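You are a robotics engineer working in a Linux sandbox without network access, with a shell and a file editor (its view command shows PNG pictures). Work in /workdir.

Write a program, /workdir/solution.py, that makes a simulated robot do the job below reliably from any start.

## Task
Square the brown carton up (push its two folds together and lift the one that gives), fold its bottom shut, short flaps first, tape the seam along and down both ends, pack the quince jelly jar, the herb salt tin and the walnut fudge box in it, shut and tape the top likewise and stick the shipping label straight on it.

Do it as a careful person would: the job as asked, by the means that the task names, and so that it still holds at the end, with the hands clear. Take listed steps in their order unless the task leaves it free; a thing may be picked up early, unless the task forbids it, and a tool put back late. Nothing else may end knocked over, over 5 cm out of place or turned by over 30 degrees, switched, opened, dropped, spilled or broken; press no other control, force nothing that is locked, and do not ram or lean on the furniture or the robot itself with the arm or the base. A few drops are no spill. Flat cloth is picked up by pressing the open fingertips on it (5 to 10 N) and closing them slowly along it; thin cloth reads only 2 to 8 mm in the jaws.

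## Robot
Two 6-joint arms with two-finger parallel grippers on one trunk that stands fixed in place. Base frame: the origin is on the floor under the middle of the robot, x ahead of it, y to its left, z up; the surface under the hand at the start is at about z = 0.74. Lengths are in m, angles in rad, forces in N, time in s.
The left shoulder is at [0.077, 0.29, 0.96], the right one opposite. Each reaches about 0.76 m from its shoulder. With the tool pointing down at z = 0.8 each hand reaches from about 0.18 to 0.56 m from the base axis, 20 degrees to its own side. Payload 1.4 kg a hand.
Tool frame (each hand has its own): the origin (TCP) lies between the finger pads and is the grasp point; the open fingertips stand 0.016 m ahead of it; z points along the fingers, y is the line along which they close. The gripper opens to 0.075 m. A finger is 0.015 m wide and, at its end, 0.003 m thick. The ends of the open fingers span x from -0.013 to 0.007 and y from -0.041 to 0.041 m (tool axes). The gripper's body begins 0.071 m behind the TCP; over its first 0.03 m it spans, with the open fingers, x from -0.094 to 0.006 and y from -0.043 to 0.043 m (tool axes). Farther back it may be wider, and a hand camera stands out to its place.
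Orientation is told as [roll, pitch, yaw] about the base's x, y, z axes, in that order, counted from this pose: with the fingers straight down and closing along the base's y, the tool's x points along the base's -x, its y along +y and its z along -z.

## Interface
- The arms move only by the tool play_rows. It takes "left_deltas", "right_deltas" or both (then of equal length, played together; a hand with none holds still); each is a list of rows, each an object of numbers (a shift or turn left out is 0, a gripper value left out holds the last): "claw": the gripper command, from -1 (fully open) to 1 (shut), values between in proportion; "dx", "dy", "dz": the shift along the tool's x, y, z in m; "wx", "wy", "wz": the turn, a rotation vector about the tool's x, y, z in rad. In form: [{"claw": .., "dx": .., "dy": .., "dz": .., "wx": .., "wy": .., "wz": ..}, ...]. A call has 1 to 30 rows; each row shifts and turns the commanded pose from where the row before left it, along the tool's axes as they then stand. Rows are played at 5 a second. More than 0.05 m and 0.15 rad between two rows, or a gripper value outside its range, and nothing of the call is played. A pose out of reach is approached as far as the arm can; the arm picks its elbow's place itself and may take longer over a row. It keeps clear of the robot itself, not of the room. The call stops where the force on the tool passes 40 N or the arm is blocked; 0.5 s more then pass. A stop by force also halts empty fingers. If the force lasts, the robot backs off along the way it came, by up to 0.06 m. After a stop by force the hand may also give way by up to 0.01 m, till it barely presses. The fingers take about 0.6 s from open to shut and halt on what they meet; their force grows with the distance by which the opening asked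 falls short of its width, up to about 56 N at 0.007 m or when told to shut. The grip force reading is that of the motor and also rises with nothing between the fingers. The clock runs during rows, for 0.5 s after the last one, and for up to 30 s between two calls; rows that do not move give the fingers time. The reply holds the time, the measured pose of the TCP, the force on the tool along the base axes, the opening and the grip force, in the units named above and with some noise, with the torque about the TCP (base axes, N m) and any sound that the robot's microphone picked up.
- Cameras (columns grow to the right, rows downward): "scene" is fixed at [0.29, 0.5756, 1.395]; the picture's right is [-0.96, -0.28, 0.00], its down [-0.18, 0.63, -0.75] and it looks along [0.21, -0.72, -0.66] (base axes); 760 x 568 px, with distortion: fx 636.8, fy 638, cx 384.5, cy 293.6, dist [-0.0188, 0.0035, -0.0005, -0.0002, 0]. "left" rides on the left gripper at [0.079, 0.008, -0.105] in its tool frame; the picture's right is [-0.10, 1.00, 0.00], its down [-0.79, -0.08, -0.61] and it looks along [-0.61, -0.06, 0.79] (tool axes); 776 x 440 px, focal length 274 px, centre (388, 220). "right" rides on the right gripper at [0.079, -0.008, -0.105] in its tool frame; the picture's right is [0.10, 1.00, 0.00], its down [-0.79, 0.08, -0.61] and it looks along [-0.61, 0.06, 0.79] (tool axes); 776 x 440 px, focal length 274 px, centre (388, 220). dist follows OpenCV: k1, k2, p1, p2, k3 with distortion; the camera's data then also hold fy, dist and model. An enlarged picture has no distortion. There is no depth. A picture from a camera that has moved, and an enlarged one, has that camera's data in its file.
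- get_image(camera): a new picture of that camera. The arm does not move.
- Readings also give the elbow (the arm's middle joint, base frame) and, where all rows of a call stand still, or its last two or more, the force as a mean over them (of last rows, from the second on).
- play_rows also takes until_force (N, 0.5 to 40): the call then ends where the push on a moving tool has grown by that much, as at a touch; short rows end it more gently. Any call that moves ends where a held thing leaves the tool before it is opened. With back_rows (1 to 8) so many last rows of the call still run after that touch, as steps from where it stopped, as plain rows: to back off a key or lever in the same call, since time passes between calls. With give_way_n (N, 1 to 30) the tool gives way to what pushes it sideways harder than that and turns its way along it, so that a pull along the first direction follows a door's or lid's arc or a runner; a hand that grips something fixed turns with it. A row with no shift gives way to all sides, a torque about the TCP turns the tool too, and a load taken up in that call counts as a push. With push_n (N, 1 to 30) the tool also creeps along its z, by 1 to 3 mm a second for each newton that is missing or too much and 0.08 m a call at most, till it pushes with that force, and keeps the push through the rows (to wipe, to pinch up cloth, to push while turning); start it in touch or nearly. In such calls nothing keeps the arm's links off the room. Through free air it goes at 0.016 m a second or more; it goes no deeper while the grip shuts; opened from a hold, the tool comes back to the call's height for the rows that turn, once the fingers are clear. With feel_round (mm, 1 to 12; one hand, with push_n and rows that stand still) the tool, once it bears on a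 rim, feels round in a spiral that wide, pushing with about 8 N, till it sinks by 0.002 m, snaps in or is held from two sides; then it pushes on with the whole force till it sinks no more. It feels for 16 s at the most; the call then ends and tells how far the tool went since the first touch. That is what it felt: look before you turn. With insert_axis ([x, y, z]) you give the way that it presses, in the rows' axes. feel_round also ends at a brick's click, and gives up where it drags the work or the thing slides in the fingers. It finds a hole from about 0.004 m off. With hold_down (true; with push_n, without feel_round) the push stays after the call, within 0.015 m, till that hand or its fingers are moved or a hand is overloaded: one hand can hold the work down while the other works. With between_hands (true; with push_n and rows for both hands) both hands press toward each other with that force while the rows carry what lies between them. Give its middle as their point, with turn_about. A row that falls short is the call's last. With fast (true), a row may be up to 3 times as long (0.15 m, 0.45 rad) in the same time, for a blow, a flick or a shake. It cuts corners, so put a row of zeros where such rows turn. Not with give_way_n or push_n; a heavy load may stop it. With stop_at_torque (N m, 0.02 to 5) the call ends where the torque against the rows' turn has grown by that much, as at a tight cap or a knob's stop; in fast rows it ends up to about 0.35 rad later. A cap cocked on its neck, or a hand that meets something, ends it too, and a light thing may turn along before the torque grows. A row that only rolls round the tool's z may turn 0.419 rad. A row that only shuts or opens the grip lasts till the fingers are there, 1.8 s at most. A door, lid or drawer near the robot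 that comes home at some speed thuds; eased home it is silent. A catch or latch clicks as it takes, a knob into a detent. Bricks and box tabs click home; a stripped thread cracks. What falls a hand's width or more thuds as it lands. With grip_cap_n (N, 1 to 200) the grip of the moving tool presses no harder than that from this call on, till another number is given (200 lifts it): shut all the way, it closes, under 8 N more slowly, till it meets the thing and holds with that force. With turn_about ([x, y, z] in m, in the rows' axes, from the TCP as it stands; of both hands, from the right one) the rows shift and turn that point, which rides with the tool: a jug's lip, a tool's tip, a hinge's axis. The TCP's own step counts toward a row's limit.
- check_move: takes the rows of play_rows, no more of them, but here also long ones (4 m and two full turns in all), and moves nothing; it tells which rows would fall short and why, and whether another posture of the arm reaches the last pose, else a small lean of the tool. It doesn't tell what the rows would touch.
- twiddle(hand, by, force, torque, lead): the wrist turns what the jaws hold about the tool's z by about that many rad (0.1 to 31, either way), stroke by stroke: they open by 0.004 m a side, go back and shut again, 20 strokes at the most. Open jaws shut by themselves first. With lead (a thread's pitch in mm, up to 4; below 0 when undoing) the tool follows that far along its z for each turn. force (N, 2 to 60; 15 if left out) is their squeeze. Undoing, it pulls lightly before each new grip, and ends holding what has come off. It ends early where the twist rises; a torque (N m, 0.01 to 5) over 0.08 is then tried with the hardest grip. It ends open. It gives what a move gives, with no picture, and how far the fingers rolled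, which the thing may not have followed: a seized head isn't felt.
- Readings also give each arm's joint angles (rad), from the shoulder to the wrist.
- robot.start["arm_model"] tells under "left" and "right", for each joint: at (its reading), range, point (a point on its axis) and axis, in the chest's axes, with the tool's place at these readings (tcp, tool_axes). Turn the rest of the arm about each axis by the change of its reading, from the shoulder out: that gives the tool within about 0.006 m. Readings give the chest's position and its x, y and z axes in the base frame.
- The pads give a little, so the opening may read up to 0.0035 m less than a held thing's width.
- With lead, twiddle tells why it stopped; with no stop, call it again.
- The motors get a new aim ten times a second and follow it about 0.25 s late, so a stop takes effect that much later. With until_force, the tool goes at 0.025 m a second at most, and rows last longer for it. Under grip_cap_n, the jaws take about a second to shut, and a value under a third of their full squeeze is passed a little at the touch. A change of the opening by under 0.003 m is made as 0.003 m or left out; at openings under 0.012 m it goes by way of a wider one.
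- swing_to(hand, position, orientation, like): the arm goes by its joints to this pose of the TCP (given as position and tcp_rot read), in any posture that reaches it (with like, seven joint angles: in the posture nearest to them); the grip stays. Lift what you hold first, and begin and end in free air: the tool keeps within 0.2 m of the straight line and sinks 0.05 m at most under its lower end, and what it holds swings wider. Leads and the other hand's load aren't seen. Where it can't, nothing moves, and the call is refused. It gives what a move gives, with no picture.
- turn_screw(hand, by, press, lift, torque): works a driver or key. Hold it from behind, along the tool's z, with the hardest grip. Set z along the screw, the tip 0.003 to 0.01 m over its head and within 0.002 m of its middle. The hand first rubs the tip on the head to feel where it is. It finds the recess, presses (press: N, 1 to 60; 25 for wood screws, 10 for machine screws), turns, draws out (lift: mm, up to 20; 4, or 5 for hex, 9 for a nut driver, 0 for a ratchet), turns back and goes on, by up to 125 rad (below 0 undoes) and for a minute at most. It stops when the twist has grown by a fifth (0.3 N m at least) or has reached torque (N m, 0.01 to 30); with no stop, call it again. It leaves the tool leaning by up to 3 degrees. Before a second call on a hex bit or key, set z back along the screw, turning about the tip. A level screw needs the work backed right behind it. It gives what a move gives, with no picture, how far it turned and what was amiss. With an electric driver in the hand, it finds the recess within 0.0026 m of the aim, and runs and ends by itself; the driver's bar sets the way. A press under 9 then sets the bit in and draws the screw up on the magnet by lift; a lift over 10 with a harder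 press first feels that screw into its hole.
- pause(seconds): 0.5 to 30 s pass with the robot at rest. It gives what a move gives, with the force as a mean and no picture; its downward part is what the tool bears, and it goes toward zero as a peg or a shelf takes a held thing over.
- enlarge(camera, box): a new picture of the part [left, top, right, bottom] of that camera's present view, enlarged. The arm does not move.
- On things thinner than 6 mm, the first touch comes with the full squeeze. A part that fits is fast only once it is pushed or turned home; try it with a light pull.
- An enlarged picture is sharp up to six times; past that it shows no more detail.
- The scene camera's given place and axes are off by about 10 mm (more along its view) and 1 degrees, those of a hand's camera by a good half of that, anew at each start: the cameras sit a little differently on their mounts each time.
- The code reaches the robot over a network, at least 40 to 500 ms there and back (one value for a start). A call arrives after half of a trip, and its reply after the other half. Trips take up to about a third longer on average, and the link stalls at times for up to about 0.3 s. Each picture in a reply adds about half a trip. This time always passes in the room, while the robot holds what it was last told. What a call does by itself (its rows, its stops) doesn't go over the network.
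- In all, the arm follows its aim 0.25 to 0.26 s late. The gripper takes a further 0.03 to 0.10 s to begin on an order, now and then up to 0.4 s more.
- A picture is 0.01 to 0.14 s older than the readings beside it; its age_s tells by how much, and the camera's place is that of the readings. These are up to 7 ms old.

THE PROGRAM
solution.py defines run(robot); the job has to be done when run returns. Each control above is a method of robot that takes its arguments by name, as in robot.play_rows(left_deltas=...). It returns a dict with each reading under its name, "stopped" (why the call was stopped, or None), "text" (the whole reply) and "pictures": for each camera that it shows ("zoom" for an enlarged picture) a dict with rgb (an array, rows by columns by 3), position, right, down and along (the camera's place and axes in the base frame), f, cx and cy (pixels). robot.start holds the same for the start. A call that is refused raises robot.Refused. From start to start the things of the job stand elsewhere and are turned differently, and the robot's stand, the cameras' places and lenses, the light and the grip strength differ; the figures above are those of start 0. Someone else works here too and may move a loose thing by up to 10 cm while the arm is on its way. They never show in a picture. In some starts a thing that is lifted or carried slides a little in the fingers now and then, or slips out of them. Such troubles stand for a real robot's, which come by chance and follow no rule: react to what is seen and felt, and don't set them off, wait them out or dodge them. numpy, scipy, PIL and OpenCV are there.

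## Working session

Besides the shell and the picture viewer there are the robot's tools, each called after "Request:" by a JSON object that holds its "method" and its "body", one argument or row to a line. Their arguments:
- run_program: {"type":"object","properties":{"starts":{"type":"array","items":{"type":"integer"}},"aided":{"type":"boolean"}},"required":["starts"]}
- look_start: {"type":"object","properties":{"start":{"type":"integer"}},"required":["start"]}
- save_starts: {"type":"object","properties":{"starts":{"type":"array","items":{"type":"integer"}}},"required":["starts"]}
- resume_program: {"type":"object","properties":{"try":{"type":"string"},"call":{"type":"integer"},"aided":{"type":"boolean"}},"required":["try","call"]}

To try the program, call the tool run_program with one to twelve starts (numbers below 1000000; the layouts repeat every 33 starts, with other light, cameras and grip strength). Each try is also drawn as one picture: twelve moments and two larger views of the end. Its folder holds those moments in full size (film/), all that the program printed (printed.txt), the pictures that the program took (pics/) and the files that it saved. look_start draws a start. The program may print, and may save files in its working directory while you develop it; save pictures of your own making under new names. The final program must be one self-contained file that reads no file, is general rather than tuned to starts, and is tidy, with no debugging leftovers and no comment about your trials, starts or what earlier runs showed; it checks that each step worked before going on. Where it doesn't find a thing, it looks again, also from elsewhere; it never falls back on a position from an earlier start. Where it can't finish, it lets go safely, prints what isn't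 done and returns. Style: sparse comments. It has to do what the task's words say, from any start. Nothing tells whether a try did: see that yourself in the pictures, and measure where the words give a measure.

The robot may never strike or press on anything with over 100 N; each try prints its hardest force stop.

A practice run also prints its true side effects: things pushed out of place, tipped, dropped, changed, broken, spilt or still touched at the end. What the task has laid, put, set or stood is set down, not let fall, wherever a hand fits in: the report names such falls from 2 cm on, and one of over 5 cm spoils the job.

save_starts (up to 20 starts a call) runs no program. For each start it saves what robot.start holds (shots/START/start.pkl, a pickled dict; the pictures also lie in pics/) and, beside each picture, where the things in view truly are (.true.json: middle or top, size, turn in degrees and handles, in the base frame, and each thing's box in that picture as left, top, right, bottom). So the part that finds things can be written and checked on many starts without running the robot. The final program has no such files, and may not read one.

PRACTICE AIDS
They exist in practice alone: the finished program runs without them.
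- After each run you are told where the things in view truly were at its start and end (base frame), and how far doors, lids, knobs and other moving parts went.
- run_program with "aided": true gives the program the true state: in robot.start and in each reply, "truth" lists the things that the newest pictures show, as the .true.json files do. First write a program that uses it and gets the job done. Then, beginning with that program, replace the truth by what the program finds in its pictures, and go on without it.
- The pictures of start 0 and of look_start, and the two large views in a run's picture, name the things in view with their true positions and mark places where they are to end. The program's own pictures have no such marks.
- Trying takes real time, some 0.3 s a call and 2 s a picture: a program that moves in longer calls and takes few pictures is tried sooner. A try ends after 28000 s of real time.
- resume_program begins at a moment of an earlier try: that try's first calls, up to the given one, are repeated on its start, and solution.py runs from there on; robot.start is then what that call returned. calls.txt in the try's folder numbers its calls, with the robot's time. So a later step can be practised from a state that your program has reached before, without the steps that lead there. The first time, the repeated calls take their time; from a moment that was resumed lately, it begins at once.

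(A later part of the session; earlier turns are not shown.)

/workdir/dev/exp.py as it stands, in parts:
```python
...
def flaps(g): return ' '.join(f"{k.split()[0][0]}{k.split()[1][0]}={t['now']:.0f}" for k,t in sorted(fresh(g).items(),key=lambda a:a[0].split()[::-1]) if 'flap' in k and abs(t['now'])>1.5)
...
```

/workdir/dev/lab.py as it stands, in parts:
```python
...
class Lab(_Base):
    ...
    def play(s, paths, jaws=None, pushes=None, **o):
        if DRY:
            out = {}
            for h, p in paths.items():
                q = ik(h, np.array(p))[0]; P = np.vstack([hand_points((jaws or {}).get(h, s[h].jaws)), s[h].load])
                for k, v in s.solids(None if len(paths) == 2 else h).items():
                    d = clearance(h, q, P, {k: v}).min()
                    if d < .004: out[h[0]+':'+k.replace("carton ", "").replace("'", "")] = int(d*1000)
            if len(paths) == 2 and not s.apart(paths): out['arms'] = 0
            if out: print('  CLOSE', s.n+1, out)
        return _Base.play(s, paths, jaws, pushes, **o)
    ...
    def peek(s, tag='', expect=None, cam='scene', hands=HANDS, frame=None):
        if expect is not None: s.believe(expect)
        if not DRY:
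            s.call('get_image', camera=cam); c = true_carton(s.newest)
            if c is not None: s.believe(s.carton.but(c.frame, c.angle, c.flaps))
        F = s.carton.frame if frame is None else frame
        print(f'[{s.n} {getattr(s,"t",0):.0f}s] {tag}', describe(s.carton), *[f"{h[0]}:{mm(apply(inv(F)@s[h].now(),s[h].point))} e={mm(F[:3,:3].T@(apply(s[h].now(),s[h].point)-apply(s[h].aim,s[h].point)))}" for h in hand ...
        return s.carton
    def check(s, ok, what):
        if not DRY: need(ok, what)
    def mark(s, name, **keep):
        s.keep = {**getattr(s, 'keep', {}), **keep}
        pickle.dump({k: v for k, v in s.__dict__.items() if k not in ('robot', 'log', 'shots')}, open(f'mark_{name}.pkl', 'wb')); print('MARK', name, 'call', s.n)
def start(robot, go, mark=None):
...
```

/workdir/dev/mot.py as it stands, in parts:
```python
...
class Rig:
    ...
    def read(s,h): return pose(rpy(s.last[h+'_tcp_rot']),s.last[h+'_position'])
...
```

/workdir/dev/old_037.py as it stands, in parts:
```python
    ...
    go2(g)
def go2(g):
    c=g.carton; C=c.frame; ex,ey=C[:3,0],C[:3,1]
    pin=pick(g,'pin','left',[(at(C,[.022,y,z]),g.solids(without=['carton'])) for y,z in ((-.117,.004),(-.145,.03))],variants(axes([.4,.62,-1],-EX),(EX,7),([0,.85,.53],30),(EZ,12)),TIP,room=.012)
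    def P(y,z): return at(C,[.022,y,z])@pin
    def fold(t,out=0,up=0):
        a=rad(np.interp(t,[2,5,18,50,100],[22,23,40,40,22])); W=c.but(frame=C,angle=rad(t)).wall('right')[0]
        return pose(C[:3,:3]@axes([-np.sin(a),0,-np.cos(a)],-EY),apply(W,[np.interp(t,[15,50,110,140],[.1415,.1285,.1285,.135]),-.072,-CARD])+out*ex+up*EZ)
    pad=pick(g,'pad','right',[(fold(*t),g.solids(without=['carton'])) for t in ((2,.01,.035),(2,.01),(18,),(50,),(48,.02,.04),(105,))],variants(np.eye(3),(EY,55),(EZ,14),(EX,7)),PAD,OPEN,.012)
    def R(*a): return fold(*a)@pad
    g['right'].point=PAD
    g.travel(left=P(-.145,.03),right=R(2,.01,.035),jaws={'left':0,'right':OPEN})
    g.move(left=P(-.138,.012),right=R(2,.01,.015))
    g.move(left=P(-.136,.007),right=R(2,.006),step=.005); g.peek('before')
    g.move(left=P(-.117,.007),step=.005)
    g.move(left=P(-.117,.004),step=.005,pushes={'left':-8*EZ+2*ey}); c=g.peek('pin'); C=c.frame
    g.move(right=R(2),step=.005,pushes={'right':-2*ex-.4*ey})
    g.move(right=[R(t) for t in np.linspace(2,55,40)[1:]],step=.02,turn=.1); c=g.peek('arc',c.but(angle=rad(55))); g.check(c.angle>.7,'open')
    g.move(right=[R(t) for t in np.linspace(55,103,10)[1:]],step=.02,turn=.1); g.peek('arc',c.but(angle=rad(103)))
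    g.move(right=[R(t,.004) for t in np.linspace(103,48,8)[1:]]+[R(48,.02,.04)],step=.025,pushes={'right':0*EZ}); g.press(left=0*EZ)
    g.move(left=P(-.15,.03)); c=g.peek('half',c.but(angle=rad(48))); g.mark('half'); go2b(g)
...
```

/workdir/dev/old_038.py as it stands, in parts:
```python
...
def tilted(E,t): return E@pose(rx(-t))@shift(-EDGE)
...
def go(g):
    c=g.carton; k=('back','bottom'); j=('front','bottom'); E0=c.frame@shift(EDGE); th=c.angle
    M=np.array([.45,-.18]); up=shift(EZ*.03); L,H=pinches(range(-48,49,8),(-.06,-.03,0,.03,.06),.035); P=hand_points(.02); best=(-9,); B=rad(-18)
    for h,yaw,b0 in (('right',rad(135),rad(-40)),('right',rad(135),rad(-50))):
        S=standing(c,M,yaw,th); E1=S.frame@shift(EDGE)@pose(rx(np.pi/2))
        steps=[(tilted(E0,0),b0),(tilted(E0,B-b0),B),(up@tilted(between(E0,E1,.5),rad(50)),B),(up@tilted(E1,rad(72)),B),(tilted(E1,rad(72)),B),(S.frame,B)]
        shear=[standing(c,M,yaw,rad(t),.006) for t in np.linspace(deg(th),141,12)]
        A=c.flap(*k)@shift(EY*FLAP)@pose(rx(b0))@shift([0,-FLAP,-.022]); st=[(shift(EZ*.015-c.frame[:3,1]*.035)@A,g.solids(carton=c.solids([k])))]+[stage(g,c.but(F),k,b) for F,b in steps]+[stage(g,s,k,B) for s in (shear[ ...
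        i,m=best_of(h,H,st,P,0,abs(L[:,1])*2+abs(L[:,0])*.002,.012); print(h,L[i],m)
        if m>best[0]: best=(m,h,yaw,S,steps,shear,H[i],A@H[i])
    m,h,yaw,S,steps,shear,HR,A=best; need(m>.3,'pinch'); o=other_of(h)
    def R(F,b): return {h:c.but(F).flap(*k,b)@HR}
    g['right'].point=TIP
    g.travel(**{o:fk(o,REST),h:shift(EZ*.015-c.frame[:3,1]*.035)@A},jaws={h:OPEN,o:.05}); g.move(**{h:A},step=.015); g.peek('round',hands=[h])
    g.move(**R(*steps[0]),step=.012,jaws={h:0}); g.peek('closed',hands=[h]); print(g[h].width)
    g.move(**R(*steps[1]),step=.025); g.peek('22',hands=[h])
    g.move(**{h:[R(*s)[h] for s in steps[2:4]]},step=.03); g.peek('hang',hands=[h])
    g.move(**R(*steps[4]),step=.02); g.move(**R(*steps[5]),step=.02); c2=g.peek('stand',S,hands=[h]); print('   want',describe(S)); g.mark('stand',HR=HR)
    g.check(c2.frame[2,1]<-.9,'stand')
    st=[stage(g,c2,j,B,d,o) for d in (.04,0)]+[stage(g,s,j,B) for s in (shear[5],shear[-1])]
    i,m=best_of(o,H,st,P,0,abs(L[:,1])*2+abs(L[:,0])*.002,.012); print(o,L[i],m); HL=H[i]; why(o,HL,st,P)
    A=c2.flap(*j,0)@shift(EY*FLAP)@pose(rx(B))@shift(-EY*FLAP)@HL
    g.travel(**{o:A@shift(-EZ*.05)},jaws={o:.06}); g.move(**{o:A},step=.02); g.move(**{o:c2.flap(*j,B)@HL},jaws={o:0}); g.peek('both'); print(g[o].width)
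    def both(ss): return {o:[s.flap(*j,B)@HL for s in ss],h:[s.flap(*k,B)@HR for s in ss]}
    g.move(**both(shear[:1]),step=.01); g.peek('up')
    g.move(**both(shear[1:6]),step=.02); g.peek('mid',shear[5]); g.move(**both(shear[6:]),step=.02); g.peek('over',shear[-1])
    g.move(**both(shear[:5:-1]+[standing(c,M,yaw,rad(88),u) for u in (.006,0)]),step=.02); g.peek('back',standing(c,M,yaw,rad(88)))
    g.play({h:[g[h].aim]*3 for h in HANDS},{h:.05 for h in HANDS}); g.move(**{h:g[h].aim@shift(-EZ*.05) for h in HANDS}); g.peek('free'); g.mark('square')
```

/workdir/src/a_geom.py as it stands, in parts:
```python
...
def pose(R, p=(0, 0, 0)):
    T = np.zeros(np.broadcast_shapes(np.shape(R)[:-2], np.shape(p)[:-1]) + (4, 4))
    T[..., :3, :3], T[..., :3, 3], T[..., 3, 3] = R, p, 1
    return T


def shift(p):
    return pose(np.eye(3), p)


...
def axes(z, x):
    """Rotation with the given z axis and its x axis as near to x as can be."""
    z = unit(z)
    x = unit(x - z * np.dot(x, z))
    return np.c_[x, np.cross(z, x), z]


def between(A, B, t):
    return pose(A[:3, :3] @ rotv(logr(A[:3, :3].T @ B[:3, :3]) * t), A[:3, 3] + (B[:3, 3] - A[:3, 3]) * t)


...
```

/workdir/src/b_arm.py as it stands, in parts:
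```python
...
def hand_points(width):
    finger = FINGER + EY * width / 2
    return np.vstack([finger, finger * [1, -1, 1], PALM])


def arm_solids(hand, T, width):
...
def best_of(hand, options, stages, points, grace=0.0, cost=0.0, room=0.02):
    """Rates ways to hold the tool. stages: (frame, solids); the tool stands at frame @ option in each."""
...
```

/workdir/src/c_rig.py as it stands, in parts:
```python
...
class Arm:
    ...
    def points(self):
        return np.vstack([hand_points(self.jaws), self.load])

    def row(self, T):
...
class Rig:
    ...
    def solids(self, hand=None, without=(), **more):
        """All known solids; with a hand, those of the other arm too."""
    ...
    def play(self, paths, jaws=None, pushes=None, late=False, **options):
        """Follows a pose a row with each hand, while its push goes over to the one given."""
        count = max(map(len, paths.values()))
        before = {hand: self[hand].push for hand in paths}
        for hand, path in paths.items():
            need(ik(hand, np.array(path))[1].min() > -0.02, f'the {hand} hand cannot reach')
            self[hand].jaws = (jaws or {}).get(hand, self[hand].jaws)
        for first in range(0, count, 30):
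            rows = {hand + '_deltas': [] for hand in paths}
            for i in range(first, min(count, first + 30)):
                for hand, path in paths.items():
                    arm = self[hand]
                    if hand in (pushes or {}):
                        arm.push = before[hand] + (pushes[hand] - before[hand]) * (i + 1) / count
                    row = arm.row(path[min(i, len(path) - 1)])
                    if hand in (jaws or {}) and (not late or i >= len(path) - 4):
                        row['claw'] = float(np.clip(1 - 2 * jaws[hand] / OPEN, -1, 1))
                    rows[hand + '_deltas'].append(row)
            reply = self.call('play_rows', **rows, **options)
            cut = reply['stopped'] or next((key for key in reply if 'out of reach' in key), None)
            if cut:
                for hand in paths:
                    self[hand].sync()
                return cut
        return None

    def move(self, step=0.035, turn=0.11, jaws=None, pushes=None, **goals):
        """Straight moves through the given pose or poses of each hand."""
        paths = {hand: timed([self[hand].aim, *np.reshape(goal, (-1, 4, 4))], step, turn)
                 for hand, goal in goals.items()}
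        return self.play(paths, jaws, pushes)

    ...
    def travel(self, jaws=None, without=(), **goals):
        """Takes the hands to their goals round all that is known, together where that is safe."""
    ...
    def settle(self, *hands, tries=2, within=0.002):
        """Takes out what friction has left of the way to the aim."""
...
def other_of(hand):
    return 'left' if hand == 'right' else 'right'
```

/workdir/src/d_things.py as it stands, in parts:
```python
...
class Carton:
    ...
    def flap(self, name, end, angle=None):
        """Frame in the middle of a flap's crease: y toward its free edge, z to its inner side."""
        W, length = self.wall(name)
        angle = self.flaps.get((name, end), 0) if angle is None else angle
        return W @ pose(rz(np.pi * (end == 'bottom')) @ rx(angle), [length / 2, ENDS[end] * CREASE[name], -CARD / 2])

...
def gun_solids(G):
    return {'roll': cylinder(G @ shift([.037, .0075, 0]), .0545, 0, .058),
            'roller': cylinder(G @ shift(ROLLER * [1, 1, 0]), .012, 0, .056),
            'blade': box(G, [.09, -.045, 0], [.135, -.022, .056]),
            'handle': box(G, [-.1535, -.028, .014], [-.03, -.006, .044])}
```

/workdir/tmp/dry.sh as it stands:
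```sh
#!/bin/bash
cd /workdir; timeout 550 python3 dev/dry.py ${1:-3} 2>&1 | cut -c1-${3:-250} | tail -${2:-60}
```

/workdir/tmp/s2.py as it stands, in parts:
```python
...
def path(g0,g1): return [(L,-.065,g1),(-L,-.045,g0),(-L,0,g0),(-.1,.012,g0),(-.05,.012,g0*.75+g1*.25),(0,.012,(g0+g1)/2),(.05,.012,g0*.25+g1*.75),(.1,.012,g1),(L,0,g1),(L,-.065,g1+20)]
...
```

```bash
cd /workdir
cat > solution.py <<'E'
import sys; sys.path.insert(0,'/workdir/dev')
from lab import *
def run(robot): start(robot,go,'/workdir/runs/038_start3/mark_square.pkl')
REST=np.array([0,-.1,1.7,1.1,1.57,0]); W=.04
def padders(g,keys,angles,r=.055):
    c=g.carton; sq=c.but(angle=np.pi/2); L=np.array([(a,b,s) for a in range(-48,49,8) for b in range(0,61,6) for s in (-1,1)]); a,b,s=L.T
    z=np.c_[np.sin(rad(a)),-np.cos(rad(a)),0*a]; y=s[:,None]*EZ; R=rx(-rad(b))@np.stack([np.cross(y,z),y,z],-1)
    pts=np.c_[0*s+.003,-s*W/2,0*s+.014]; O=pose(R,-(R@pts[...,None])[...,0]); P=hand_points(W); P=P[P[:,2]<-.012]
    mid={h:c.flap(*keys[h],0)[:3,3] for h in HANDS}; F={}
    for h in HANDS: F[h]=pose(axes(mid[other_of(h)]-mid[h],c.flap(*keys[h],0)[:3,0]),mid[h])
    def spot(h,a,out=0,up=0): return F[h]@shift(rx(rad(a))@[0,r+up,-CARD/2-out])
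    def state(a): return c.but(flaps={k:rad(a) for k in keys.values()})
    H={}
    for h in HANDS*2:
        o=other_of(h); st=[(spot(h,*t),{**g.solids(carton=state(t[0]).solids([keys[h]])),**(arm_solids(o,spot(o,*t)@H[o],W) if o in H else {})}) for t in [(0,.025,.03)]+[(a,) for a in angles]]
        i,m=best_of(h,O,st,P,0,np.abs(a)*.003+np.abs(b-15)*.006,.015); H[h]=O[i]; g[h].point=pts[i]; print(h,L[i],m)
    return (lambda aa,*t:{h:[spot(h,a,*t)@H[h] for a in aa] for h in keys}),state,lambda a,f:{h:F[h][:3,:3]@rx(rad(a))@EZ*f for h in HANDS}
def go(g):
    g.things['gun']=gun_solids(g.keep['G1'])
    g.move(**{h:shift(EZ*.012)@g[h].aim@shift(-EZ*.025) for h in HANDS})
    keys={'left':('right','bottom'),'right':('left','bottom')}
    P,state,push=padders(g,keys,(0,45,90,120))
    g.travel(**{h:p[0] for h,p in P([0],.025,.03).items()},jaws={h:W for h in HANDS}); g.move(**P([0],.008),step=.015); g.settle(*HANDS); g.peek('there'); a0=0
    for a in (2,15,30,50,75,95):
        g.move(**P(np.linspace(a0,a,4)),step=.012,pushes=push(a,1.5)); a0=a; c=g.peek(f'{a}',state(a)); g.check(c.angle>1.15,'square')
    for top in (95,120,145):
        g.move(**P(np.linspace(a0,top,10)),step=.015); g.peek(f'at {top}',state(top))
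        a0=top-70; g.move(**P(np.linspace(top,a0,8)),step=.02,pushes=push(0,0)); g.peek('released',state(top-50))
    g.mark('short')
E
bash tmp/dry.sh 3 60 170
```

```text
left [-24  24   1] 0.49970049179912857
right [-32   6   1] 0.3738800552785857
left [-24  24   1] 0.49970049179912857
right [-32   6   1] 0.3738800552785857
[76 9s] there mid=[ 445 -182  866] x=[-0.73  0.68 -0.  ] y=[ 0. -0. -1.] wall=81.4 bb=-7 fb=-5 l:[127 -91  74] e=[ 0 13 -1] r:[-104 -108   76] e=[ 1 -4  0]
  CLOSE 77 {'l:(right, bottom)': 0, 'r:(left, bottom)': 0}
[77 11s] 2 mid=[ 445 -182  866] x=[-0.73  0.68 -0.  ] y=[ 0. -0. -1.] wall=81.4 bb=-7 fb=-5 lb=2 rb=2 l:[ 106 -104   74] e=[-11   0  -1] r:[ -84 -106   77] e=[12 -2  1]
  CLOSE 78 {'l:(right, bottom)': 0, 'r:(left, bottom)': 0}
[78 12s] 15 mid=[ 445 -182  866] x=[-0.73  0.68 -0.  ] y=[ 0. -0. -1.] wall=81.4 bb=-7 fb=-5 lb=15 rb=15 l:[  96 -100   73] e=[-9  3 -2] r:[ -71 -103   78] e=[12  0  2]
  CLOSE 79 {'l:(right, bottom)': 0, 'r:(left, bottom)': 0}
[79 14s] 30 mid=[ 445 -182  866] x=[-0.73  0.68 -0.  ] y=[ 0. -0. -1.] wall=81.4 bb=-7 fb=-5 lb=30 rb=30 l:[ 84 -92  73] e=[-7  6 -2] r:[-59 -96  79] e=[11  1  3]
  CLOSE 80 {'l:(right, bottom)': 0, 'r:(left, bottom)': 0, 'arms': 0}
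[80 15s] 50 mid=[ 445 -182  866] x=[-0.73  0.68 -0.  ] y=[ 0. -0. -1.] wall=81.4 bb=-7 fb=-5 lb=50 rb=50 l:[ 73 -76  73] e=[-3  9 -2] r:[-45 -83  80] e=[10  3  4]
  CLOSE 81 {'l:(right, bottom)': 0, 'r:(left, bottom)': 0, 'arms': 0}
[81 17s] 75 mid=[ 445 -182  866] x=[-0.73  0.68 -0.  ] y=[ 0. -0. -1.] wall=81.4 bb=-7 fb=-5 lb=75 rb=75 l:[ 68 -43  73] e=[ 3 22 -2] r:[-37 -62  80] e=[6 3 5]
  CLOSE 82 {'l:(right, bottom)': 0, 'r:(left, bottom)': 0, 'arms': 0}
[82 18s] 95 mid=[ 445 -182  866] x=[-0.73  0.68 -0.  ] y=[ 0. -0. -1.] wall=81.4 bb=-7 fb=-5 lb=95 rb=95 l:[ 68 -43  73] e=[ 5  3 -2] r:[-37 -28  82] e=[ 4 18  6]
  CLOSE 83 {'l:(right, bottom)': 0, 'r:(left, bottom)': 0, 'arms': 0}
[83 19s] at 95 mid=[ 445 -182  866] x=[-0.73  0.68 -0.  ] y=[ 0. -0. -1.] wall=81.4 bb=-7 fb=-5 lb=95 rb=95 l:[ 68 -43  73] e=[ 5  3 -2] r:[-37 -28  82] e=[ 4 18  6]
  CLOSE 84 {'arms': 0}
[84 21s] released mid=[ 445 -182  866] x=[-0.73  0.68 -0.  ] y=[ 0. -0. -1.] wall=81.4 bb=-7 fb=-5 lb=45 rb=45 l:[  97 -105   76] e=[ 1 -5  1] r:[-75 -96  75] e=[-1  3 -1
  CLOSE 85 {'l:(right, bottom)': 0, 'r:(left, bottom)': 0, 'arms': 0}
[85 24s] at 120 mid=[ 445 -182  866] x=[-0.73  0.68 -0.  ] y=[ 0. -0. -1.] wall=81.4 bb=-7 fb=-5 lb=120 rb=120 l:[ 69 -29  76] e=[ 0 -6  1] r:[-46 -11  78] e=[ 2 12  3]
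  CLOSE 86 {'r:(left, bottom)': 3, 'arms': 0}
[86 26s] released mid=[ 445 -182  866] x=[-0.73  0.68 -0.  ] y=[ 0. -0. -1.] wall=81.4 bb=-7 fb=-5 lb=70 rb=70 l:[ 83 -89  77] e=[ 6 -4  2] r:[-56 -82  75] e=[-1  3 -1]
  CLOSE 87 {'l:(front, bottom)': 3, 'l:right': 0, 'l:(right, bottom)': 0, 'r:(back, bottom)': 2, 'r:left': 0, 'r:(left, bottom)': 0, 'arms': 0}
[87 28s] at 145 mid=[ 445 -182  866] x=[-0.73  0.68 -0.  ] y=[ 0. -0. -1.] wall=81.4 bb=-7 fb=-5 lb=145 rb=145 l:[ 85 -10  77] e=[ 1 -5  2] r:[-68  -3  71] e=[-5  2 -5]
  CLOSE 88 {'l:right': 0, 'l:(right, bottom)': 0, 'r:(back, bottom)': 3, 'arms': 0}
[88 30s] released mid=[ 445 -182  866] x=[-0.73  0.68 -0.  ] y=[ 0. -0. -1.] wall=81.4 bb=-7 fb=-5 lb=95 rb=95 l:[ 64 -77  75] e=[ -1 -12   0] r:[-47 -76  75] e=[ -4 -11 
MARK short call 88
dry ok 29.899999999999995
```

Request:
{"method": "resume_program", "body": {
  "try": "038_start3",
  "call": 71,
  "aided": true
}}

```text
start 3: the program ran to its end; ended at 141 s after 30 calls; force stops 0; side effects: none; picture: runs/043_start3/film.png
truly, at the start (base frame, m): brown carton middle [0.445, -0.167, 0.742], turned -90.0 degrees; quince jelly jar middle [0.446, 0.01, 0.777], turned -90.0 degrees; brown carton inside top [0.398, -0.167, 0.816], turned -90.0 degrees; herb salt tin middle [0.446, 0.11, 0.77], turned -90.0 degrees; walnut fudge box middle [0.317, 0.093, 0.758], turned 64.0 degrees; shipping label middle [0.559, 0.05, 0.815], turned -90.0 degrees; brown carton left bottom flap middle [0.359, -0.135, 0.748], turned to 0.0 degrees (shut 90.0, open 0.0); brown carton front bottom flap middle [0.355, -0.167, 0.742], turned to 0.0 degrees (shut 90.0, open 0.0); brown carton left wall middle [0.445, -0.135, 0.748], turned to 2.0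 degrees (shut 90.0, open 0.0); brown carton back bottom flap middle [0.355, -0.312, 0.751], turned to 0.0 degrees (shut 90.0, open 0.0); brown carton right bottom flap middle [0.359, -0.345, 0.744], turned to -0.0 degrees (shut 90.0, open 0.0); brown carton back wall middle [0.445, -0.312, 0.751], turned to 178.0 degrees (shut 90.0, open 0.0); brown carton left top flap middle [0.532, -0.135, 0.748], turned to 0.0 degrees (shut 90.0, open 0.0); brown carton front top flap middle [0.536, -0.167, 0.742], turned to 0.0 degrees (shut 90.0, open 0.0); brown carton right wall middle [0.445, -0.345, 0.744], turned to 2.0 degrees (shut 90.0, open 0.0); label stand middle [0.589, 0.05, 0.777], turned -90.0 degrees
truly, at the end (base frame, m): brown carton middle [0.464, -0.099, 0.866], turned 139.0 degrees; walnut fudge box middle [0.317, 0.093, 0.758], turned 64.0 degrees; shipping label middle [0.559, 0.05, 0.815], turned -90.0 degrees; brown carton left bottom flap middle [0.476, -0.202, 0.95], turned to 21.2 degrees (shut 90.0, open 0.0); brown carton front bottom flap middle [0.465, -0.098, 0.957], turned to -3.1 degrees (shut 90.0, open 0.0); brown carton left wall middle [0.484, -0.213, 0.866], turned to 76.6 degrees (shut 90.0, open 0.0); brown carton back bottom flap middle [0.34, -0.19, 0.956], turned to -7.5 degrees (shut 90.0, open 0.0); brown carton right bottom flap middle [0.334, -0.087, 0.948], turned to 30.2 degrees (shut 90.0, open 0.0); brown carton back wall middle [0.344, -0.186, 0.866], turned to 103.4 degrees (shut 90.0, open 0.0); brown carton right wall middle [0.323, -0.072, 0.866], turned to 76.6 degrees (shut 90.0, open 0.0); brown carton left top flap middle [0.484, -0.214, 0.78], turned to -1.3 degrees (shut 90.0, open 0.0); brown carton front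 top flap middle [0.463, -0.1, 0.776], turned to 1.3 degrees (shut 90.0, open 0.0); brown carton back top flap middle [0.343, -0.187, 0.776], turned to -1.0 degrees (shut 90.0, open 0.0); label stand middle [0.589, 0.05, 0.777], turned -90.0 degrees; carton leaflet middle [0.805, -0.24, 0.873], turned -90.0 degrees
truly, parts that move: brown carton left bottom flap turns from 90 (shut) to 0 (open) degrees: 0 at the start, 0 to 41.2 on the way, 21.2 at the end; brown carton front bottom flap turns from 90 (shut) to 0 (open) degrees: 0 at the start, -5.5 to 0 on the way, -3.1 at the end; brown carton left wall turns from 90 (shut) to 0 (open) degrees: 2 at the start, 2 to 85.3 on the way, 76.6 at the end; brown carton back bottom flap turns from 90 (shut) to 0 (open) degrees: 0 at the start, -15.7 to 0 on the way, -7.5 at the end; brown carton right bottom flap turns from 90 (shut) to 0 (open) degrees: -0 at the start, -0 to 76.3 on the way, 30.2 at the end; brown carton back wall turns from 90 (shut) to 0 (open) degrees: 178 at the start, 94.7 to 178 on the way, 103.4 at the end; brown carton left top flap turns from 90 (shut) to 0 (open) degrees: 0 at the start, -1.4 to 0 on the way, -1.3 at the end; brown carton front top flap turns from 90 (shut) to 0 (open) degrees: 0 at the start, 0 to 9.8 on the way, 1.3 at the end
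left [-24  24   1] 0.49970049179912857
right [-32   6   1] 0.3738800552785857
left [-24  24   1] 0.49970049179912857
right [-32   6   1] 0.3738800552785857
[77 116s] there mid=[ 445 -182  866] x=[-0.73  0.68  0.  ] y=[ 0. -0. -1.] wall=81.4 bb=-7 fb=-5 l:[ 126 -104   75] e=[-1  0  0] r:[-105 -103   77] e=[1 1 1]
[79 118s] 2 mid=[ 444 -181  866] x=[-0.74  0.68 -0.  ] y=[ 0. -0. -1.] wall=80.6 bb=-7 fb=-5 lb=4 rb=4 l:[ 116 -105   76] e=[-1 -1  1] r:[ -93 -100   78] e=[2 4 2]
[81 120s] 15 mid=[ 444 -181  866] x=[-0.74  0.68 -0.  ] y=[ 0. -0. -1.] wall=80.6 bb=-7 fb=-5 lb=8 rb=10 l:[ 111 -105   76] e=[ 5 -2  2] r:[ -89 -100   77] e=[-6  3  2]
[83 122s] 30 mid=[ 444 -181  866] x=[-0.74  0.68 -0.  ] y=[ 0. -0. -1.] wall=80.6 bb=-7 fb=-5 lb=11 rb=18 l:[ 103 -103   78] e=[11 -5  3] r:[-85 -99  76] e=[-16  -2   1]
[85 123s] 50 mid=[ 445 -180  866] x=[-0.74  0.67 -0.  ] y=[ 0. -0. -1.] wall=80.1 bb=-7 fb=-5 lb=16 rb=42 l:[ 85 -92  81] e=[ 7 -7  6] r:[-80 -98  76] e=[-26 -12  -1]
[87 125s] 75 mid=[ 445 -180  866] x=[-0.74  0.67  0.  ] y=[ 0.  0. -1.] wall=80.0 bb=-12 fb=-5 lb=38 rb=56 l:[ 76 -81  83] e=[ 10 -16   7] r:[-68 -85  73] e=[-25 -20  -4]
[89 127s] 95 mid=[ 446 -179  866] x=[-0.74  0.67  0.  ] y=[ 0.  0. -1.] wall=80.2 bb=-16 fb=-6 lb=41 rb=63 ft=2 l:[ 72 -76  83] e=[  9 -30   7] r:[-74 -74  70] e=[-34 -28  -9]
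[91 128s] at 95 mid=[ 446 -179  866] x=[-0.74  0.67  0.  ] y=[-0. -0. -1.] wall=80.2 bb=-16 fb=-6 lb=41 rb=63 ft=2 l:[ 72 -76  83] e=[  9 -30   7] r:[-74 -73  69] e=[-34 -27  -9]
[93 131s] released mid=[ 439 -174  866] x=[-0.73  0.68  0.  ] y=[ 0.  0. -1.] wall=83.5 bb=-7 fb=-5 lb=20 rb=37 l:[ 86 -95  78] e=[2 5 2] r:[-86 -99  79] e=[0 1 1]
[95 134s] at 120 mid=[ 442 -176  866] x=[-0.74  0.67  0.  ] y=[ 0.  0. -1.] wall=85.3 bb=-11 fb=-5 lb=27 rb=76 ft=2 l:[ 60 -65  79] e=[  1 -42   2] r:[-98 -57  62] e=[-40 -34 -16]
[97 136s] released mid=[ 414 -161  866] x=[-0.71  0.7   0.  ] y=[-0.  0. -1.] wall=80.9 bb=-7 fb=-5 lb=21 rb=40 l:[ 41 -81  72] e=[1 5 2] r:[-90 -84  68] e=[1 1 1]
[99 139s] at 145 mid=[ 409 -136  866] x=[-0.74  0.67 -0.  ] y=[-0. -0. -1.] wall=77.1 bb=-7 fb=-3 lb=18 rb=26 bt=-8 ft=10 l:[ 19 -19  84] e=[-13 -14   1] r:[-97 -51  71] e=[ 18 -46 -13]
[101 141s] released mid=[ 404 -143  866] x=[-0.75  0.66  0.  ] y=[-0.  0. -1.] wall=76.6 bb=-7 fb=-3 lb=21 rb=30 l:[ 14 -71  74] e=[ 0 -6 -1] r:[-93 -65  79] e=[1 0 1]
MARK short call 101
```

```bash
cd /workdir
python3 - <<'E'
s=open('src/c_rig.py').read()
s=s.replace("""            self[hand].jaws = (jaws or {}).get(hand, self[hand].jaws)
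""","""        jaws = {hand: np.atleast_1d(widths) for hand, widths in (jaws or {}).items()}
        for hand, widths in jaws.items():
            self[hand].jaws = widths[-1]
""")
s=s.replace("""                    if hand in (jaws or {}) and (not late or i >= len(path) - 4):
                        row['claw'] = float(np.clip(1 - 2 * jaws[hand] / OPEN, -1, 1))
""","""                    if hand in jaws and (not late or i >= len(path) - 4):
                        row['claw'] = float(np.clip(1 - 2 * jaws[hand][min(i, len(jaws[hand]) - 1)] / OPEN, -1, 1))
""")
open('src/c_rig.py','w').write(s)
s=open('dev/lab.py').read()
s=s.replace("hand_points((jaws or {}).get(h, s[h].jaws))","hand_points(np.ravel((jaws or {}).get(h, s[h].jaws))[-1])")
open('dev/lab.py','w').write(s)
a=open('dev/old_038.py').read(); b=open('solution.py').read()
a=a.replace("def go(g):\n","def go(g):\n    g.things['gun']=gun_solids(g.keep['G1'])\n")
a=a.replace("np.linspace(deg(th),141,12)","np.linspace(deg(th),150,12)")
a=a.replace("""    g.move(**R(*steps[0]),step=.012,jaws={h:0}); g.peek('closed',hands=[h]); print(g[h].width)
    g.move(**R(*steps[1]),step=.025); g.peek('22',hands=[h])
""","""    b0=steps[0][1]; rel=np.linspace(-b0,0,7); path=[]; ws=[]
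    for r in rel:
        t=(-b0-r)*.7; F=c.but(tilted(E0,t)).flap(*k,-(-b0-r)*.3); w=.035*np.sin(r)+.004
        path.append(F@shift(EY*FLAP)@pose(rx(-r))@shift([0,-FLAP,-(w-.004)/2])@HR); ws.append(w)
    g.play({h:[between(A,path[0],.5),path[0],path[0]]+path+[path[-1]]*2},{h:[ws[0]+.004]*3+ws[1:-1]+[0]}); g.peek('closed',hands=[h]); print(g[h].width)
""")
a=a.replace("g.move(**{h:g[h].aim@shift(-EZ*.05) for h in HANDS}); g.peek('free'); g.mark('square')","g.move(**{h:shift(EZ*.012)@g[h].aim@shift(-EZ*.075) for h in HANDS}); g.peek('free'); g.mark('square'); go2(g)")
b=b[b.index('def padders'):].replace('def go(g):','def go2(g):')
b=b.replace("""    g.things['gun']=gun_solids(g.keep['G1'])
    g.move(**{h:shift(EZ*.012)@g[h].aim@shift(-EZ*.025) for h in HANDS})
""","")
b=b[:b.index("    for a in (2,15")]+'''    for a,f in ((8,2.5),(30,3.3),(55,3.3),(75,3.3),(95,3.3),(115,3.3),(140,3.3)):
        g.move(**P(np.linspace(a0,a,4)),step=.012,pushes=push(a,f)); a0=a; c=g.peek(f'{a}',state(a)); g.check(c.angle>1.15 and min(c.flaps[k] for k in keys.values())>rad(a-45),'square')
    g.move(**P(np.linspace(a0,65,8)),step=.02,pushes=push(0,0)); g.peek('released',state(85))
    g.mark('short')
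'''
open('solution.py','w').write(a+'W=.04\n'+b)
E
bash tmp/dry.sh 3 60 170
```

```text
right [-32.    -0.06   1.  ] 0.3591050657353797
right [-32.    -0.06   1.  ] 0.4133141315869038
[46 12s] round mid=[ 455 -299  794] x=[ 0.02 -1.   -0.  ] y=[ 1.    0.02 -0.  ] wall=44.5  r:[ 46 -82  94] e=[2 6 0]
  CLOSE 47 {'r:(back, bottom)': 0}
[47 15s] closed mid=[ 455 -299  794] x=[ 0.02 -1.   -0.  ] y=[ 1.    0.02 -0.  ] wall=44.5  r:[ 44  18 216] e=[ 0  2 -4]
0.0
[48 20s] hang mid=[ 455 -299  794] x=[ 0.02 -1.   -0.  ] y=[ 1.    0.02 -0.  ] wall=44.5  r:[-68   9 268] e=[ 0  1 -4]
[50 24s] stand mid=[ 450 -180  866] x=[-0.71  0.71  0.  ] y=[-0. -0. -1.] wall=44.5  r:[ 44 -91 120] e=[ 1 -2  1]
   want mid=[ 450 -180  866] x=[-0.71  0.71  0.  ] y=[-0. -0. -1.] wall=44.5 
MARK stand call 50
left [48.   -0.06 -1.  ] 0.20733427019040837
     p=[ 494 -110 1006] z=[ 0.38 -0.67 -0.64] q=[0.66 0.77 0.88 0.66 1.27 0.15] m=0.26 table 30
     p=[ 486 -119  968] z=[ 0.38 -0.67 -0.64] q=[0.69 0.74 1.08 0.48 1.29 0.17] m=0.44 carton ('right', 'bottom') 8
     p=[462 -65 974] z=[ 0.38 -0.67 -0.64] q=[0.63 0.51 1.42 0.38 1.24 0.13] m=0.87 carton ('right', 'bottom') 6
     p=[394 -48 974] z=[ 0.38 -0.67 -0.64] q=[0.7  0.26 1.77 0.26 1.29 0.18] m=1.26 carton ('right', 'bottom') 2
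  CLOSE 53 {'l:(front, bottom)': 0}
[53 30s] both mid=[ 450 -180  866] x=[-0.71  0.71  0.  ] y=[-0. -0. -1.] wall=44.5  l:[ 59 -84 -12] e=[-1  5 -2] r:[ 44 -91 120] e=[ 1 -2  1]
0.0
  CLOSE 54 {'l:(front, bottom)': 2}
[54 32s] up mid=[ 450 -180  866] x=[-0.71  0.71  0.  ] y=[-0. -0. -1.] wall=44.5  l:[ 60 -89 -12] e=[ 0  6 -2] r:[  43 -106  118] e=[  0 -11  -1]
[55 33s] mid mid=[ 450 -180  872] x=[-0.71  0.71  0.  ] y=[-0. -0. -1.] wall=92.5  l:[ 62 -95 -11] e=[ 2 -6 -1] r:[-71 -90 157] e=[-5  0 -5]
  CLOSE 56 {'l:(front, bottom)': 0, 'l:(right, bottom)': 0, 'r:(back, bottom)': 0, 'r:(left, bottom)': 0}
[56 36s] over mid=[ 450 -180  872] x=[-0.71  0.71  0.  ] y=[-0. -0. -1.] wall=150.0  l:[ 61 -94  -9] e=[ 1 -4  1] r:[-186  -86   88] e=[-1  3 -2]
[57 38s] back mid=[ 450 -180  866] x=[-0.71  0.71  0.  ] y=[-0. -0. -1.] wall=88.0  l:[ 62 -75  -9] e=[ 2 15  1] r:[-54 -88 163] e=[1 2 1]
  CLOSE 58 {'l:(front, bottom)': 0, 'r:(back, bottom)': 0}
  CLOSE 59 {'l:(front, bottom)': 1, 'r:(back, bottom)': 1}
[59 41s] free mid=[ 450 -180  866] x=[-0.71  0.71  0.  ] y=[-0. -0. -1.] wall=88.0  l:[ 123 -151  -25] e=[ 7 -1  0] r:[ -15 -173  183] e=[  0 -11   1]
MARK square call 59
left [-24  24   1] 0.5601774981598048
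right [-32   6   1] 0.6797816076527827
left [-24  24   1] 0.5601774981598048
right [-32   6   1] 0.6797816076527827
[63 48s] there mid=[ 450 -180  866] x=[-0.71  0.71  0.  ] y=[-0. -0. -1.] wall=88.0  l:[119 -91  75] e=[ 0 13 -1] r:[-113 -108   76] e=[ 1 -4  0]
  CLOSE 64 {'l:(right, bottom)': 0, 'r:(left, bottom)': 0}
[64 50s] 8 mid=[ 450 -180  866] x=[-0.71  0.71  0.  ] y=[-0. -0. -1.] wall=88.0 lb=8 rb=8 l:[  87 -105   74] e=[-16  -1  -2] r:[ -79 -103   79] e=[19  1  3]
  CLOSE 65 {'l:(right, bottom)': 0, 'r:(left, bottom)': 0}
[65 52s] 30 mid=[ 450 -180  866] x=[-0.71  0.71  0.  ] y=[-0. -0. -1.] wall=88.0 lb=30 rb=30 l:[ 69 -91  73] e=[-15   6  -3] r:[-55 -91  83] e=[23  7  7]
  CLOSE 66 {'l:(right, bottom)': 0, 'r:(left, bottom)': 0, 'arms': 0}
[66 53s] 55 mid=[ 450 -180  866] x=[-0.71  0.71  0.  ] y=[-0. -0. -1.] wall=88.0 lb=55 rb=55 l:[ 61 -66  72] e=[-4 16 -4] r:[-42 -72  86] e=[18 10 10]
  CLOSE 67 {'l:(right, bottom)': 0, 'r:(left, bottom)': 0, 'arms': 0}
[67 55s] 75 mid=[ 450 -180  866] x=[-0.71  0.71  0.  ] y=[-0. -0. -1.] wall=88.0 lb=75 rb=75 l:[ 62 -34  72] e=[ 6 30 -3] r:[-40 -54  86] e=[12 11 10]
  CLOSE 68 {'l:(right, bottom)': 0, 'r:(left, bottom)': 0, 'arms': 0}
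[68 56s] 95 mid=[ 450 -180  866] x=[-0.71  0.71  0.  ] y=[-0. -0. -1.] wall=88.0 lb=95 rb=95 l:[ 67 -32  73] e=[13 14 -3] r:[-43 -21  88] e=[ 6 25 12]
  CLOSE 69 {'l:(right, bottom)': 0, 'r:(left, bottom)': 0, 'arms': 0}
[69 58s] 115 mid=[ 450 -180  866] x=[-0.71  0.71  0.  ] y=[-0. -0. -1.] wall=88.0 lb=115 rb=115 l:[ 79 -11  74] e=[20 16 -2] r:[-57  -6  87] e=[-3 21 11]
  CLOSE 70 {'l:(front, bottom)': 1, 'l:right': 0, 'l:(right, bottom)': 0, 'r:(back, bottom)': 0, 'r:(left, bottom)': 0, 'arms': 0}
[70 60s] 140 mid=[ 450 -180  866] x=[-0.71  0.71  0.  ] y=[-0. -0. -1.] wall=88.0 lb=140 rb=140 l:[100   7  77] e=[27 15  1] r:[-87  -2  75] e=[-19   6  -1]
  CLOSE 71 {'l:right': 3, 'l:(right, bottom)': 2, 'arms': 0}
[71 61s] released mid=[ 450 -180  866] x=[-0.71  0.71  0.  ] y=[-0. -0. -1.] wall=88.0 lb=85 rb=85 l:[ 60 -89  76] e=[  0 -15   0] r:[-56 -71  75] e=[-1  3 -1]
MARK short call 71
dry ok 61.40000000000002
```

Request:
{"method": "resume_program", "body": {
  "try": "035_start3",
  "call": 43,
  "aided": true
}}

```text
start 3: the program ran to its end; ended at 131 s after 47 calls; force stops 0; side effects: none; picture: runs/044_start3/film.png
truly, at the start (base frame, m): brown carton middle [0.445, -0.167, 0.742], turned -90.0 degrees; quince jelly jar middle [0.446, 0.01, 0.777], turned -90.0 degrees; brown carton inside top [0.398, -0.167, 0.816], turned -90.0 degrees; herb salt tin middle [0.446, 0.11, 0.77], turned -90.0 degrees; walnut fudge box middle [0.317, 0.093, 0.758], turned 64.0 degrees; shipping label middle [0.559, 0.05, 0.815], turned -90.0 degrees; brown carton left bottom flap middle [0.359, -0.135, 0.748], turned to 0.0 degrees (shut 90.0, open 0.0); brown carton front bottom flap middle [0.355, -0.167, 0.742], turned to 0.0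 degrees (shut 90.0, open 0.0); brown carton left wall middle [0.445, -0.135, 0.748], turned to 2.0 degrees (shut 90.0, open 0.0); brown carton back bottom flap middle [0.355, -0.312, 0.751], turned to 0.0 degrees (shut 90.0, open 0.0); brown carton right bottom flap middle [0.359, -0.345, 0.744], turned to -0.0 degrees (shut 90.0, open 0.0); brown carton back wall middle [0.445, -0.312, 0.751], turned to 178.0 degrees (shut 90.0, open 0.0); brown carton left top flap middle [0.532, -0.135, 0.748], turned to 0.0 degrees (shut 90.0, open 0.0); brown carton front top flap middle [0.536, -0.167, 0.742], turned to 0.0 degrees (shut 90.0, open 0.0); brown carton right wall middle [0.445, -0.345, 0.744], turned to 2.0 degrees (shut 90.0, open 0.0); label stand middle [0.589, 0.05, 0.777], turned -90.0 degrees
truly, at the end (base frame, m): brown carton middle [0.511, -0.139, 0.866], turned 132.0 degrees; herb salt tin middle [0.446, 0.11, 0.77], turned -90.0 degrees; walnut fudge box middle [0.317, 0.093, 0.758], turned 64.0 degrees; brown carton right bottom flap middle [0.405, -0.134, 0.926], turned to 74.5 degrees (shut 90.0, open 0.0); brown carton left bottom flap middle [0.502, -0.239, 0.927], turned to 72.6 degrees (shut 90.0, open 0.0); brown carton back bottom flap middle [0.394, -0.235, 0.956], turned to -4.5 degrees (shut 90.0, open 0.0); brown carton front bottom flap middle [0.513, -0.138, 0.956], turned to -4.2 degrees (shut 90.0, open 0.0); brown carton right wall middle [0.383, -0.106, 0.866], turned to 87.3 degrees (shut 90.0, open 0.0); brown carton left wall middle [0.524, -0.266, 0.866], turned to 87.3 degrees (shut 90.0, open 0.0); brown carton back wall middle [0.396, -0.233, 0.866], turned to 92.7 degrees (shut 90.0, open 0.0); brown carton right top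 flap middle [0.383, -0.106, 0.78], turned to 0.6 degrees (shut 90.0, open 0.0); brown carton left top flap middle [0.525, -0.267, 0.78], turned to -1.4 degrees (shut 90.0, open 0.0); brown carton back top flap middle [0.396, -0.233, 0.776], turned to -0.2 degrees (shut 90.0, open 0.0); carton leaflet middle [0.805, -0.24, 0.873], turned -90.0 degrees
truly, parts that move: brown carton left bottom flap turns from 90 (shut) to 0 (open) degrees: 0 at the start, 0 to 133.9 on the way, 72.6 at the end; brown carton front bottom flap turns from 90 (shut) to 0 (open) degrees: 0 at the start, -16.5 to 0.1 on the way, -4.2 at the end; brown carton left wall turns from 90 (shut) to 0 (open) degrees: 2 at the start, 2 to 133.9 on the way, 87.3 at the end; brown carton back bottom flap turns from 90 (shut) to 0 (open) degrees: 0 at the start, -17.8 to 0 on the way, -4.5 at the end; brown carton right bottom flap turns from 90 (shut) to 0 (open) degrees: -0 at the start, -0 to 133.1 on the way, 74.5 at the end; brown carton back wall turns from 90 (shut) to 0 (open) degrees: 178 at the start, 46.1 to 178 on the way, 92.7 at the end; brown carton left top flap turns from 90 (shut) to 0 (open) degrees: 0 at the start, -1.4 to 0 on the way, -1.4 at the end; brown carton front top flap turns from 90 (shut) to 0 (open) degrees: 0 at the start, 0 to 2.7 on the way, 0.1 at the end
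 120] e=[ 4 -6  2]
0.0027
[60 95s] up mid=[ 445 -183  871] x=[-0.69  0.72 -0.  ] y=[ 0.01  0.   -1.  ] wall=43.3 bb=-17 fb=-16 l:[ 34 -90 -13] e=[4 1 5] r:[ 40 -97 115] e=[-2 -5  4]
[62 97s] mid mid=[ 448 -179  866] x=[-0.72  0.69 -0.  ] y=[ 0. -0. -1.] wall=85.5 bb=-17 fb=-16 l:[ 33 -91 -13] e=[-1  5 -1] r:[-56 -96 162] e=[ 2 -1 -1]
[64 100s] over mid=[ 451 -174  866] x=[-0.75  0.67 -0.  ] y=[ 0.  0. -1.] wall=133.9 bb=-16 fb=-15 l:[ 33 -91  -8] e=[ -3   5 -13] r:[-168  -97  121] e=[ 6 -1  3]
[66 102s] back mid=[ 453 -182  869] x=[-0.71  0.71 -0.02] y=[ 0.02 -0.01 -1.  ] wall=85.9 bb=-18 fb=-16 l:[ 33 -89 -12] e=[-1 -3 -1] r:[-55 -96 161] e=[-5 -9 -1]
[69 106s] free mid=[ 449 -184  866] x=[-0.66  0.75 -0.  ] y=[ 0. -0. -1.] wall=87.8 bb=-6 fb=-5 l:[  93 -147  -22] e=[-2  3  1] r:[ -21 -161  176] e=[-1  1 -1]
MARK square call 69
left [-24  24   1] 0.366037807003757
right [-32  12   1] 0.4006719301298405
left [-24  24   1] 0.366037807003757
right [-32  12   1] 0.4006719301298405
[74 115s] there mid=[ 449 -184  866] x=[-0.66  0.75 -0.  ] y=[ 0. -0. -1.] wall=87.8 bb=-6 fb=-5 l:[ 117 -106   76] e=[-3 -2  0] r:[-113 -105   76] e=[ 0 -1  0]
[76 117s] 8 mid=[ 449 -185  866] x=[-0.66  0.75  0.  ] y=[-0.  0. -1.] wall=87.2 bb=-6 fb=-5 lb=8 rb=9 l:[ 103 -107   76] e=[-2 -4  0] r:[ -98 -101   78] e=[-1  3  1]
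[78 119s] 30 mid=[ 449 -183  866] x=[-0.66  0.75 -0.  ] y=[ 0.  0. -1.] wall=85.7 bb=-6 fb=-5 lb=15 rb=29 l:[  86 -101   78] e=[ 0 -4  2] r:[-88 -99  77] e=[-13  -1   0]
[80 121s] 55 mid=[ 449 -183  866] x=[-0.66  0.75 -0.  ] y=[ 0.  0. -1.] wall=85.7 bb=-6 fb=-5 lb=50 rb=55 l:[ 68 -85  79] e=[ 0 -3  3] r:[-64 -84  75] e=[-7 -2 -1]
[82 123s] 75 mid=[ 449 -183  866] x=[-0.66  0.75 -0.  ] y=[ 0.  0. -1.] wall=85.7 bb=-7 fb=-5 lb=70 rb=73 l:[ 60 -68  80] e=[ 1 -3  4] r:[-55 -69  75] e=[-6 -4 -1]
[84 124s] 95 mid=[ 449 -184  866] x=[-0.65  0.76 -0.  ] y=[ 0. -0. -1.] wall=87.4 bb=-6 fb=-5 lb=98 rb=94 l:[ 55 -50  79] e=[-1 -4  3] r:[-54 -45  76] e=[-6  1  0]
[86 126s] 115 mid=[ 449 -184  866] x=[-0.65  0.76 -0.  ] y=[ 0. -0. -1.] wall=87.4 bb=-6 fb=-5 lb=121 rb=130 l:[ 66 -20  79] e=[6 8 2] r:[-56 -23  79] e=[-3  4  3]
[88 128s] 140 mid=[ 449 -184  866] x=[-0.65  0.76 -0.  ] y=[ 0.  0. -1.] wall=87.4 bb=-5 fb=-4 lb=134 rb=133 l:[ 68 -16  79] e=[-6 -8  2] r:[-64 -14  79] e=[ 2 -6  3]
[90 131s] released mid=[ 454 -186  866] x=[-0.66  0.75 -0.  ] y=[ 0.  0. -1.] wall=87.3 bb=-4 fb=-4 lb=73 rb=74 l:[ 66 -74  80] e=[0 0 2] r:[-52 -72  78] e=[-2  2 -1]
MARK short call 90
```

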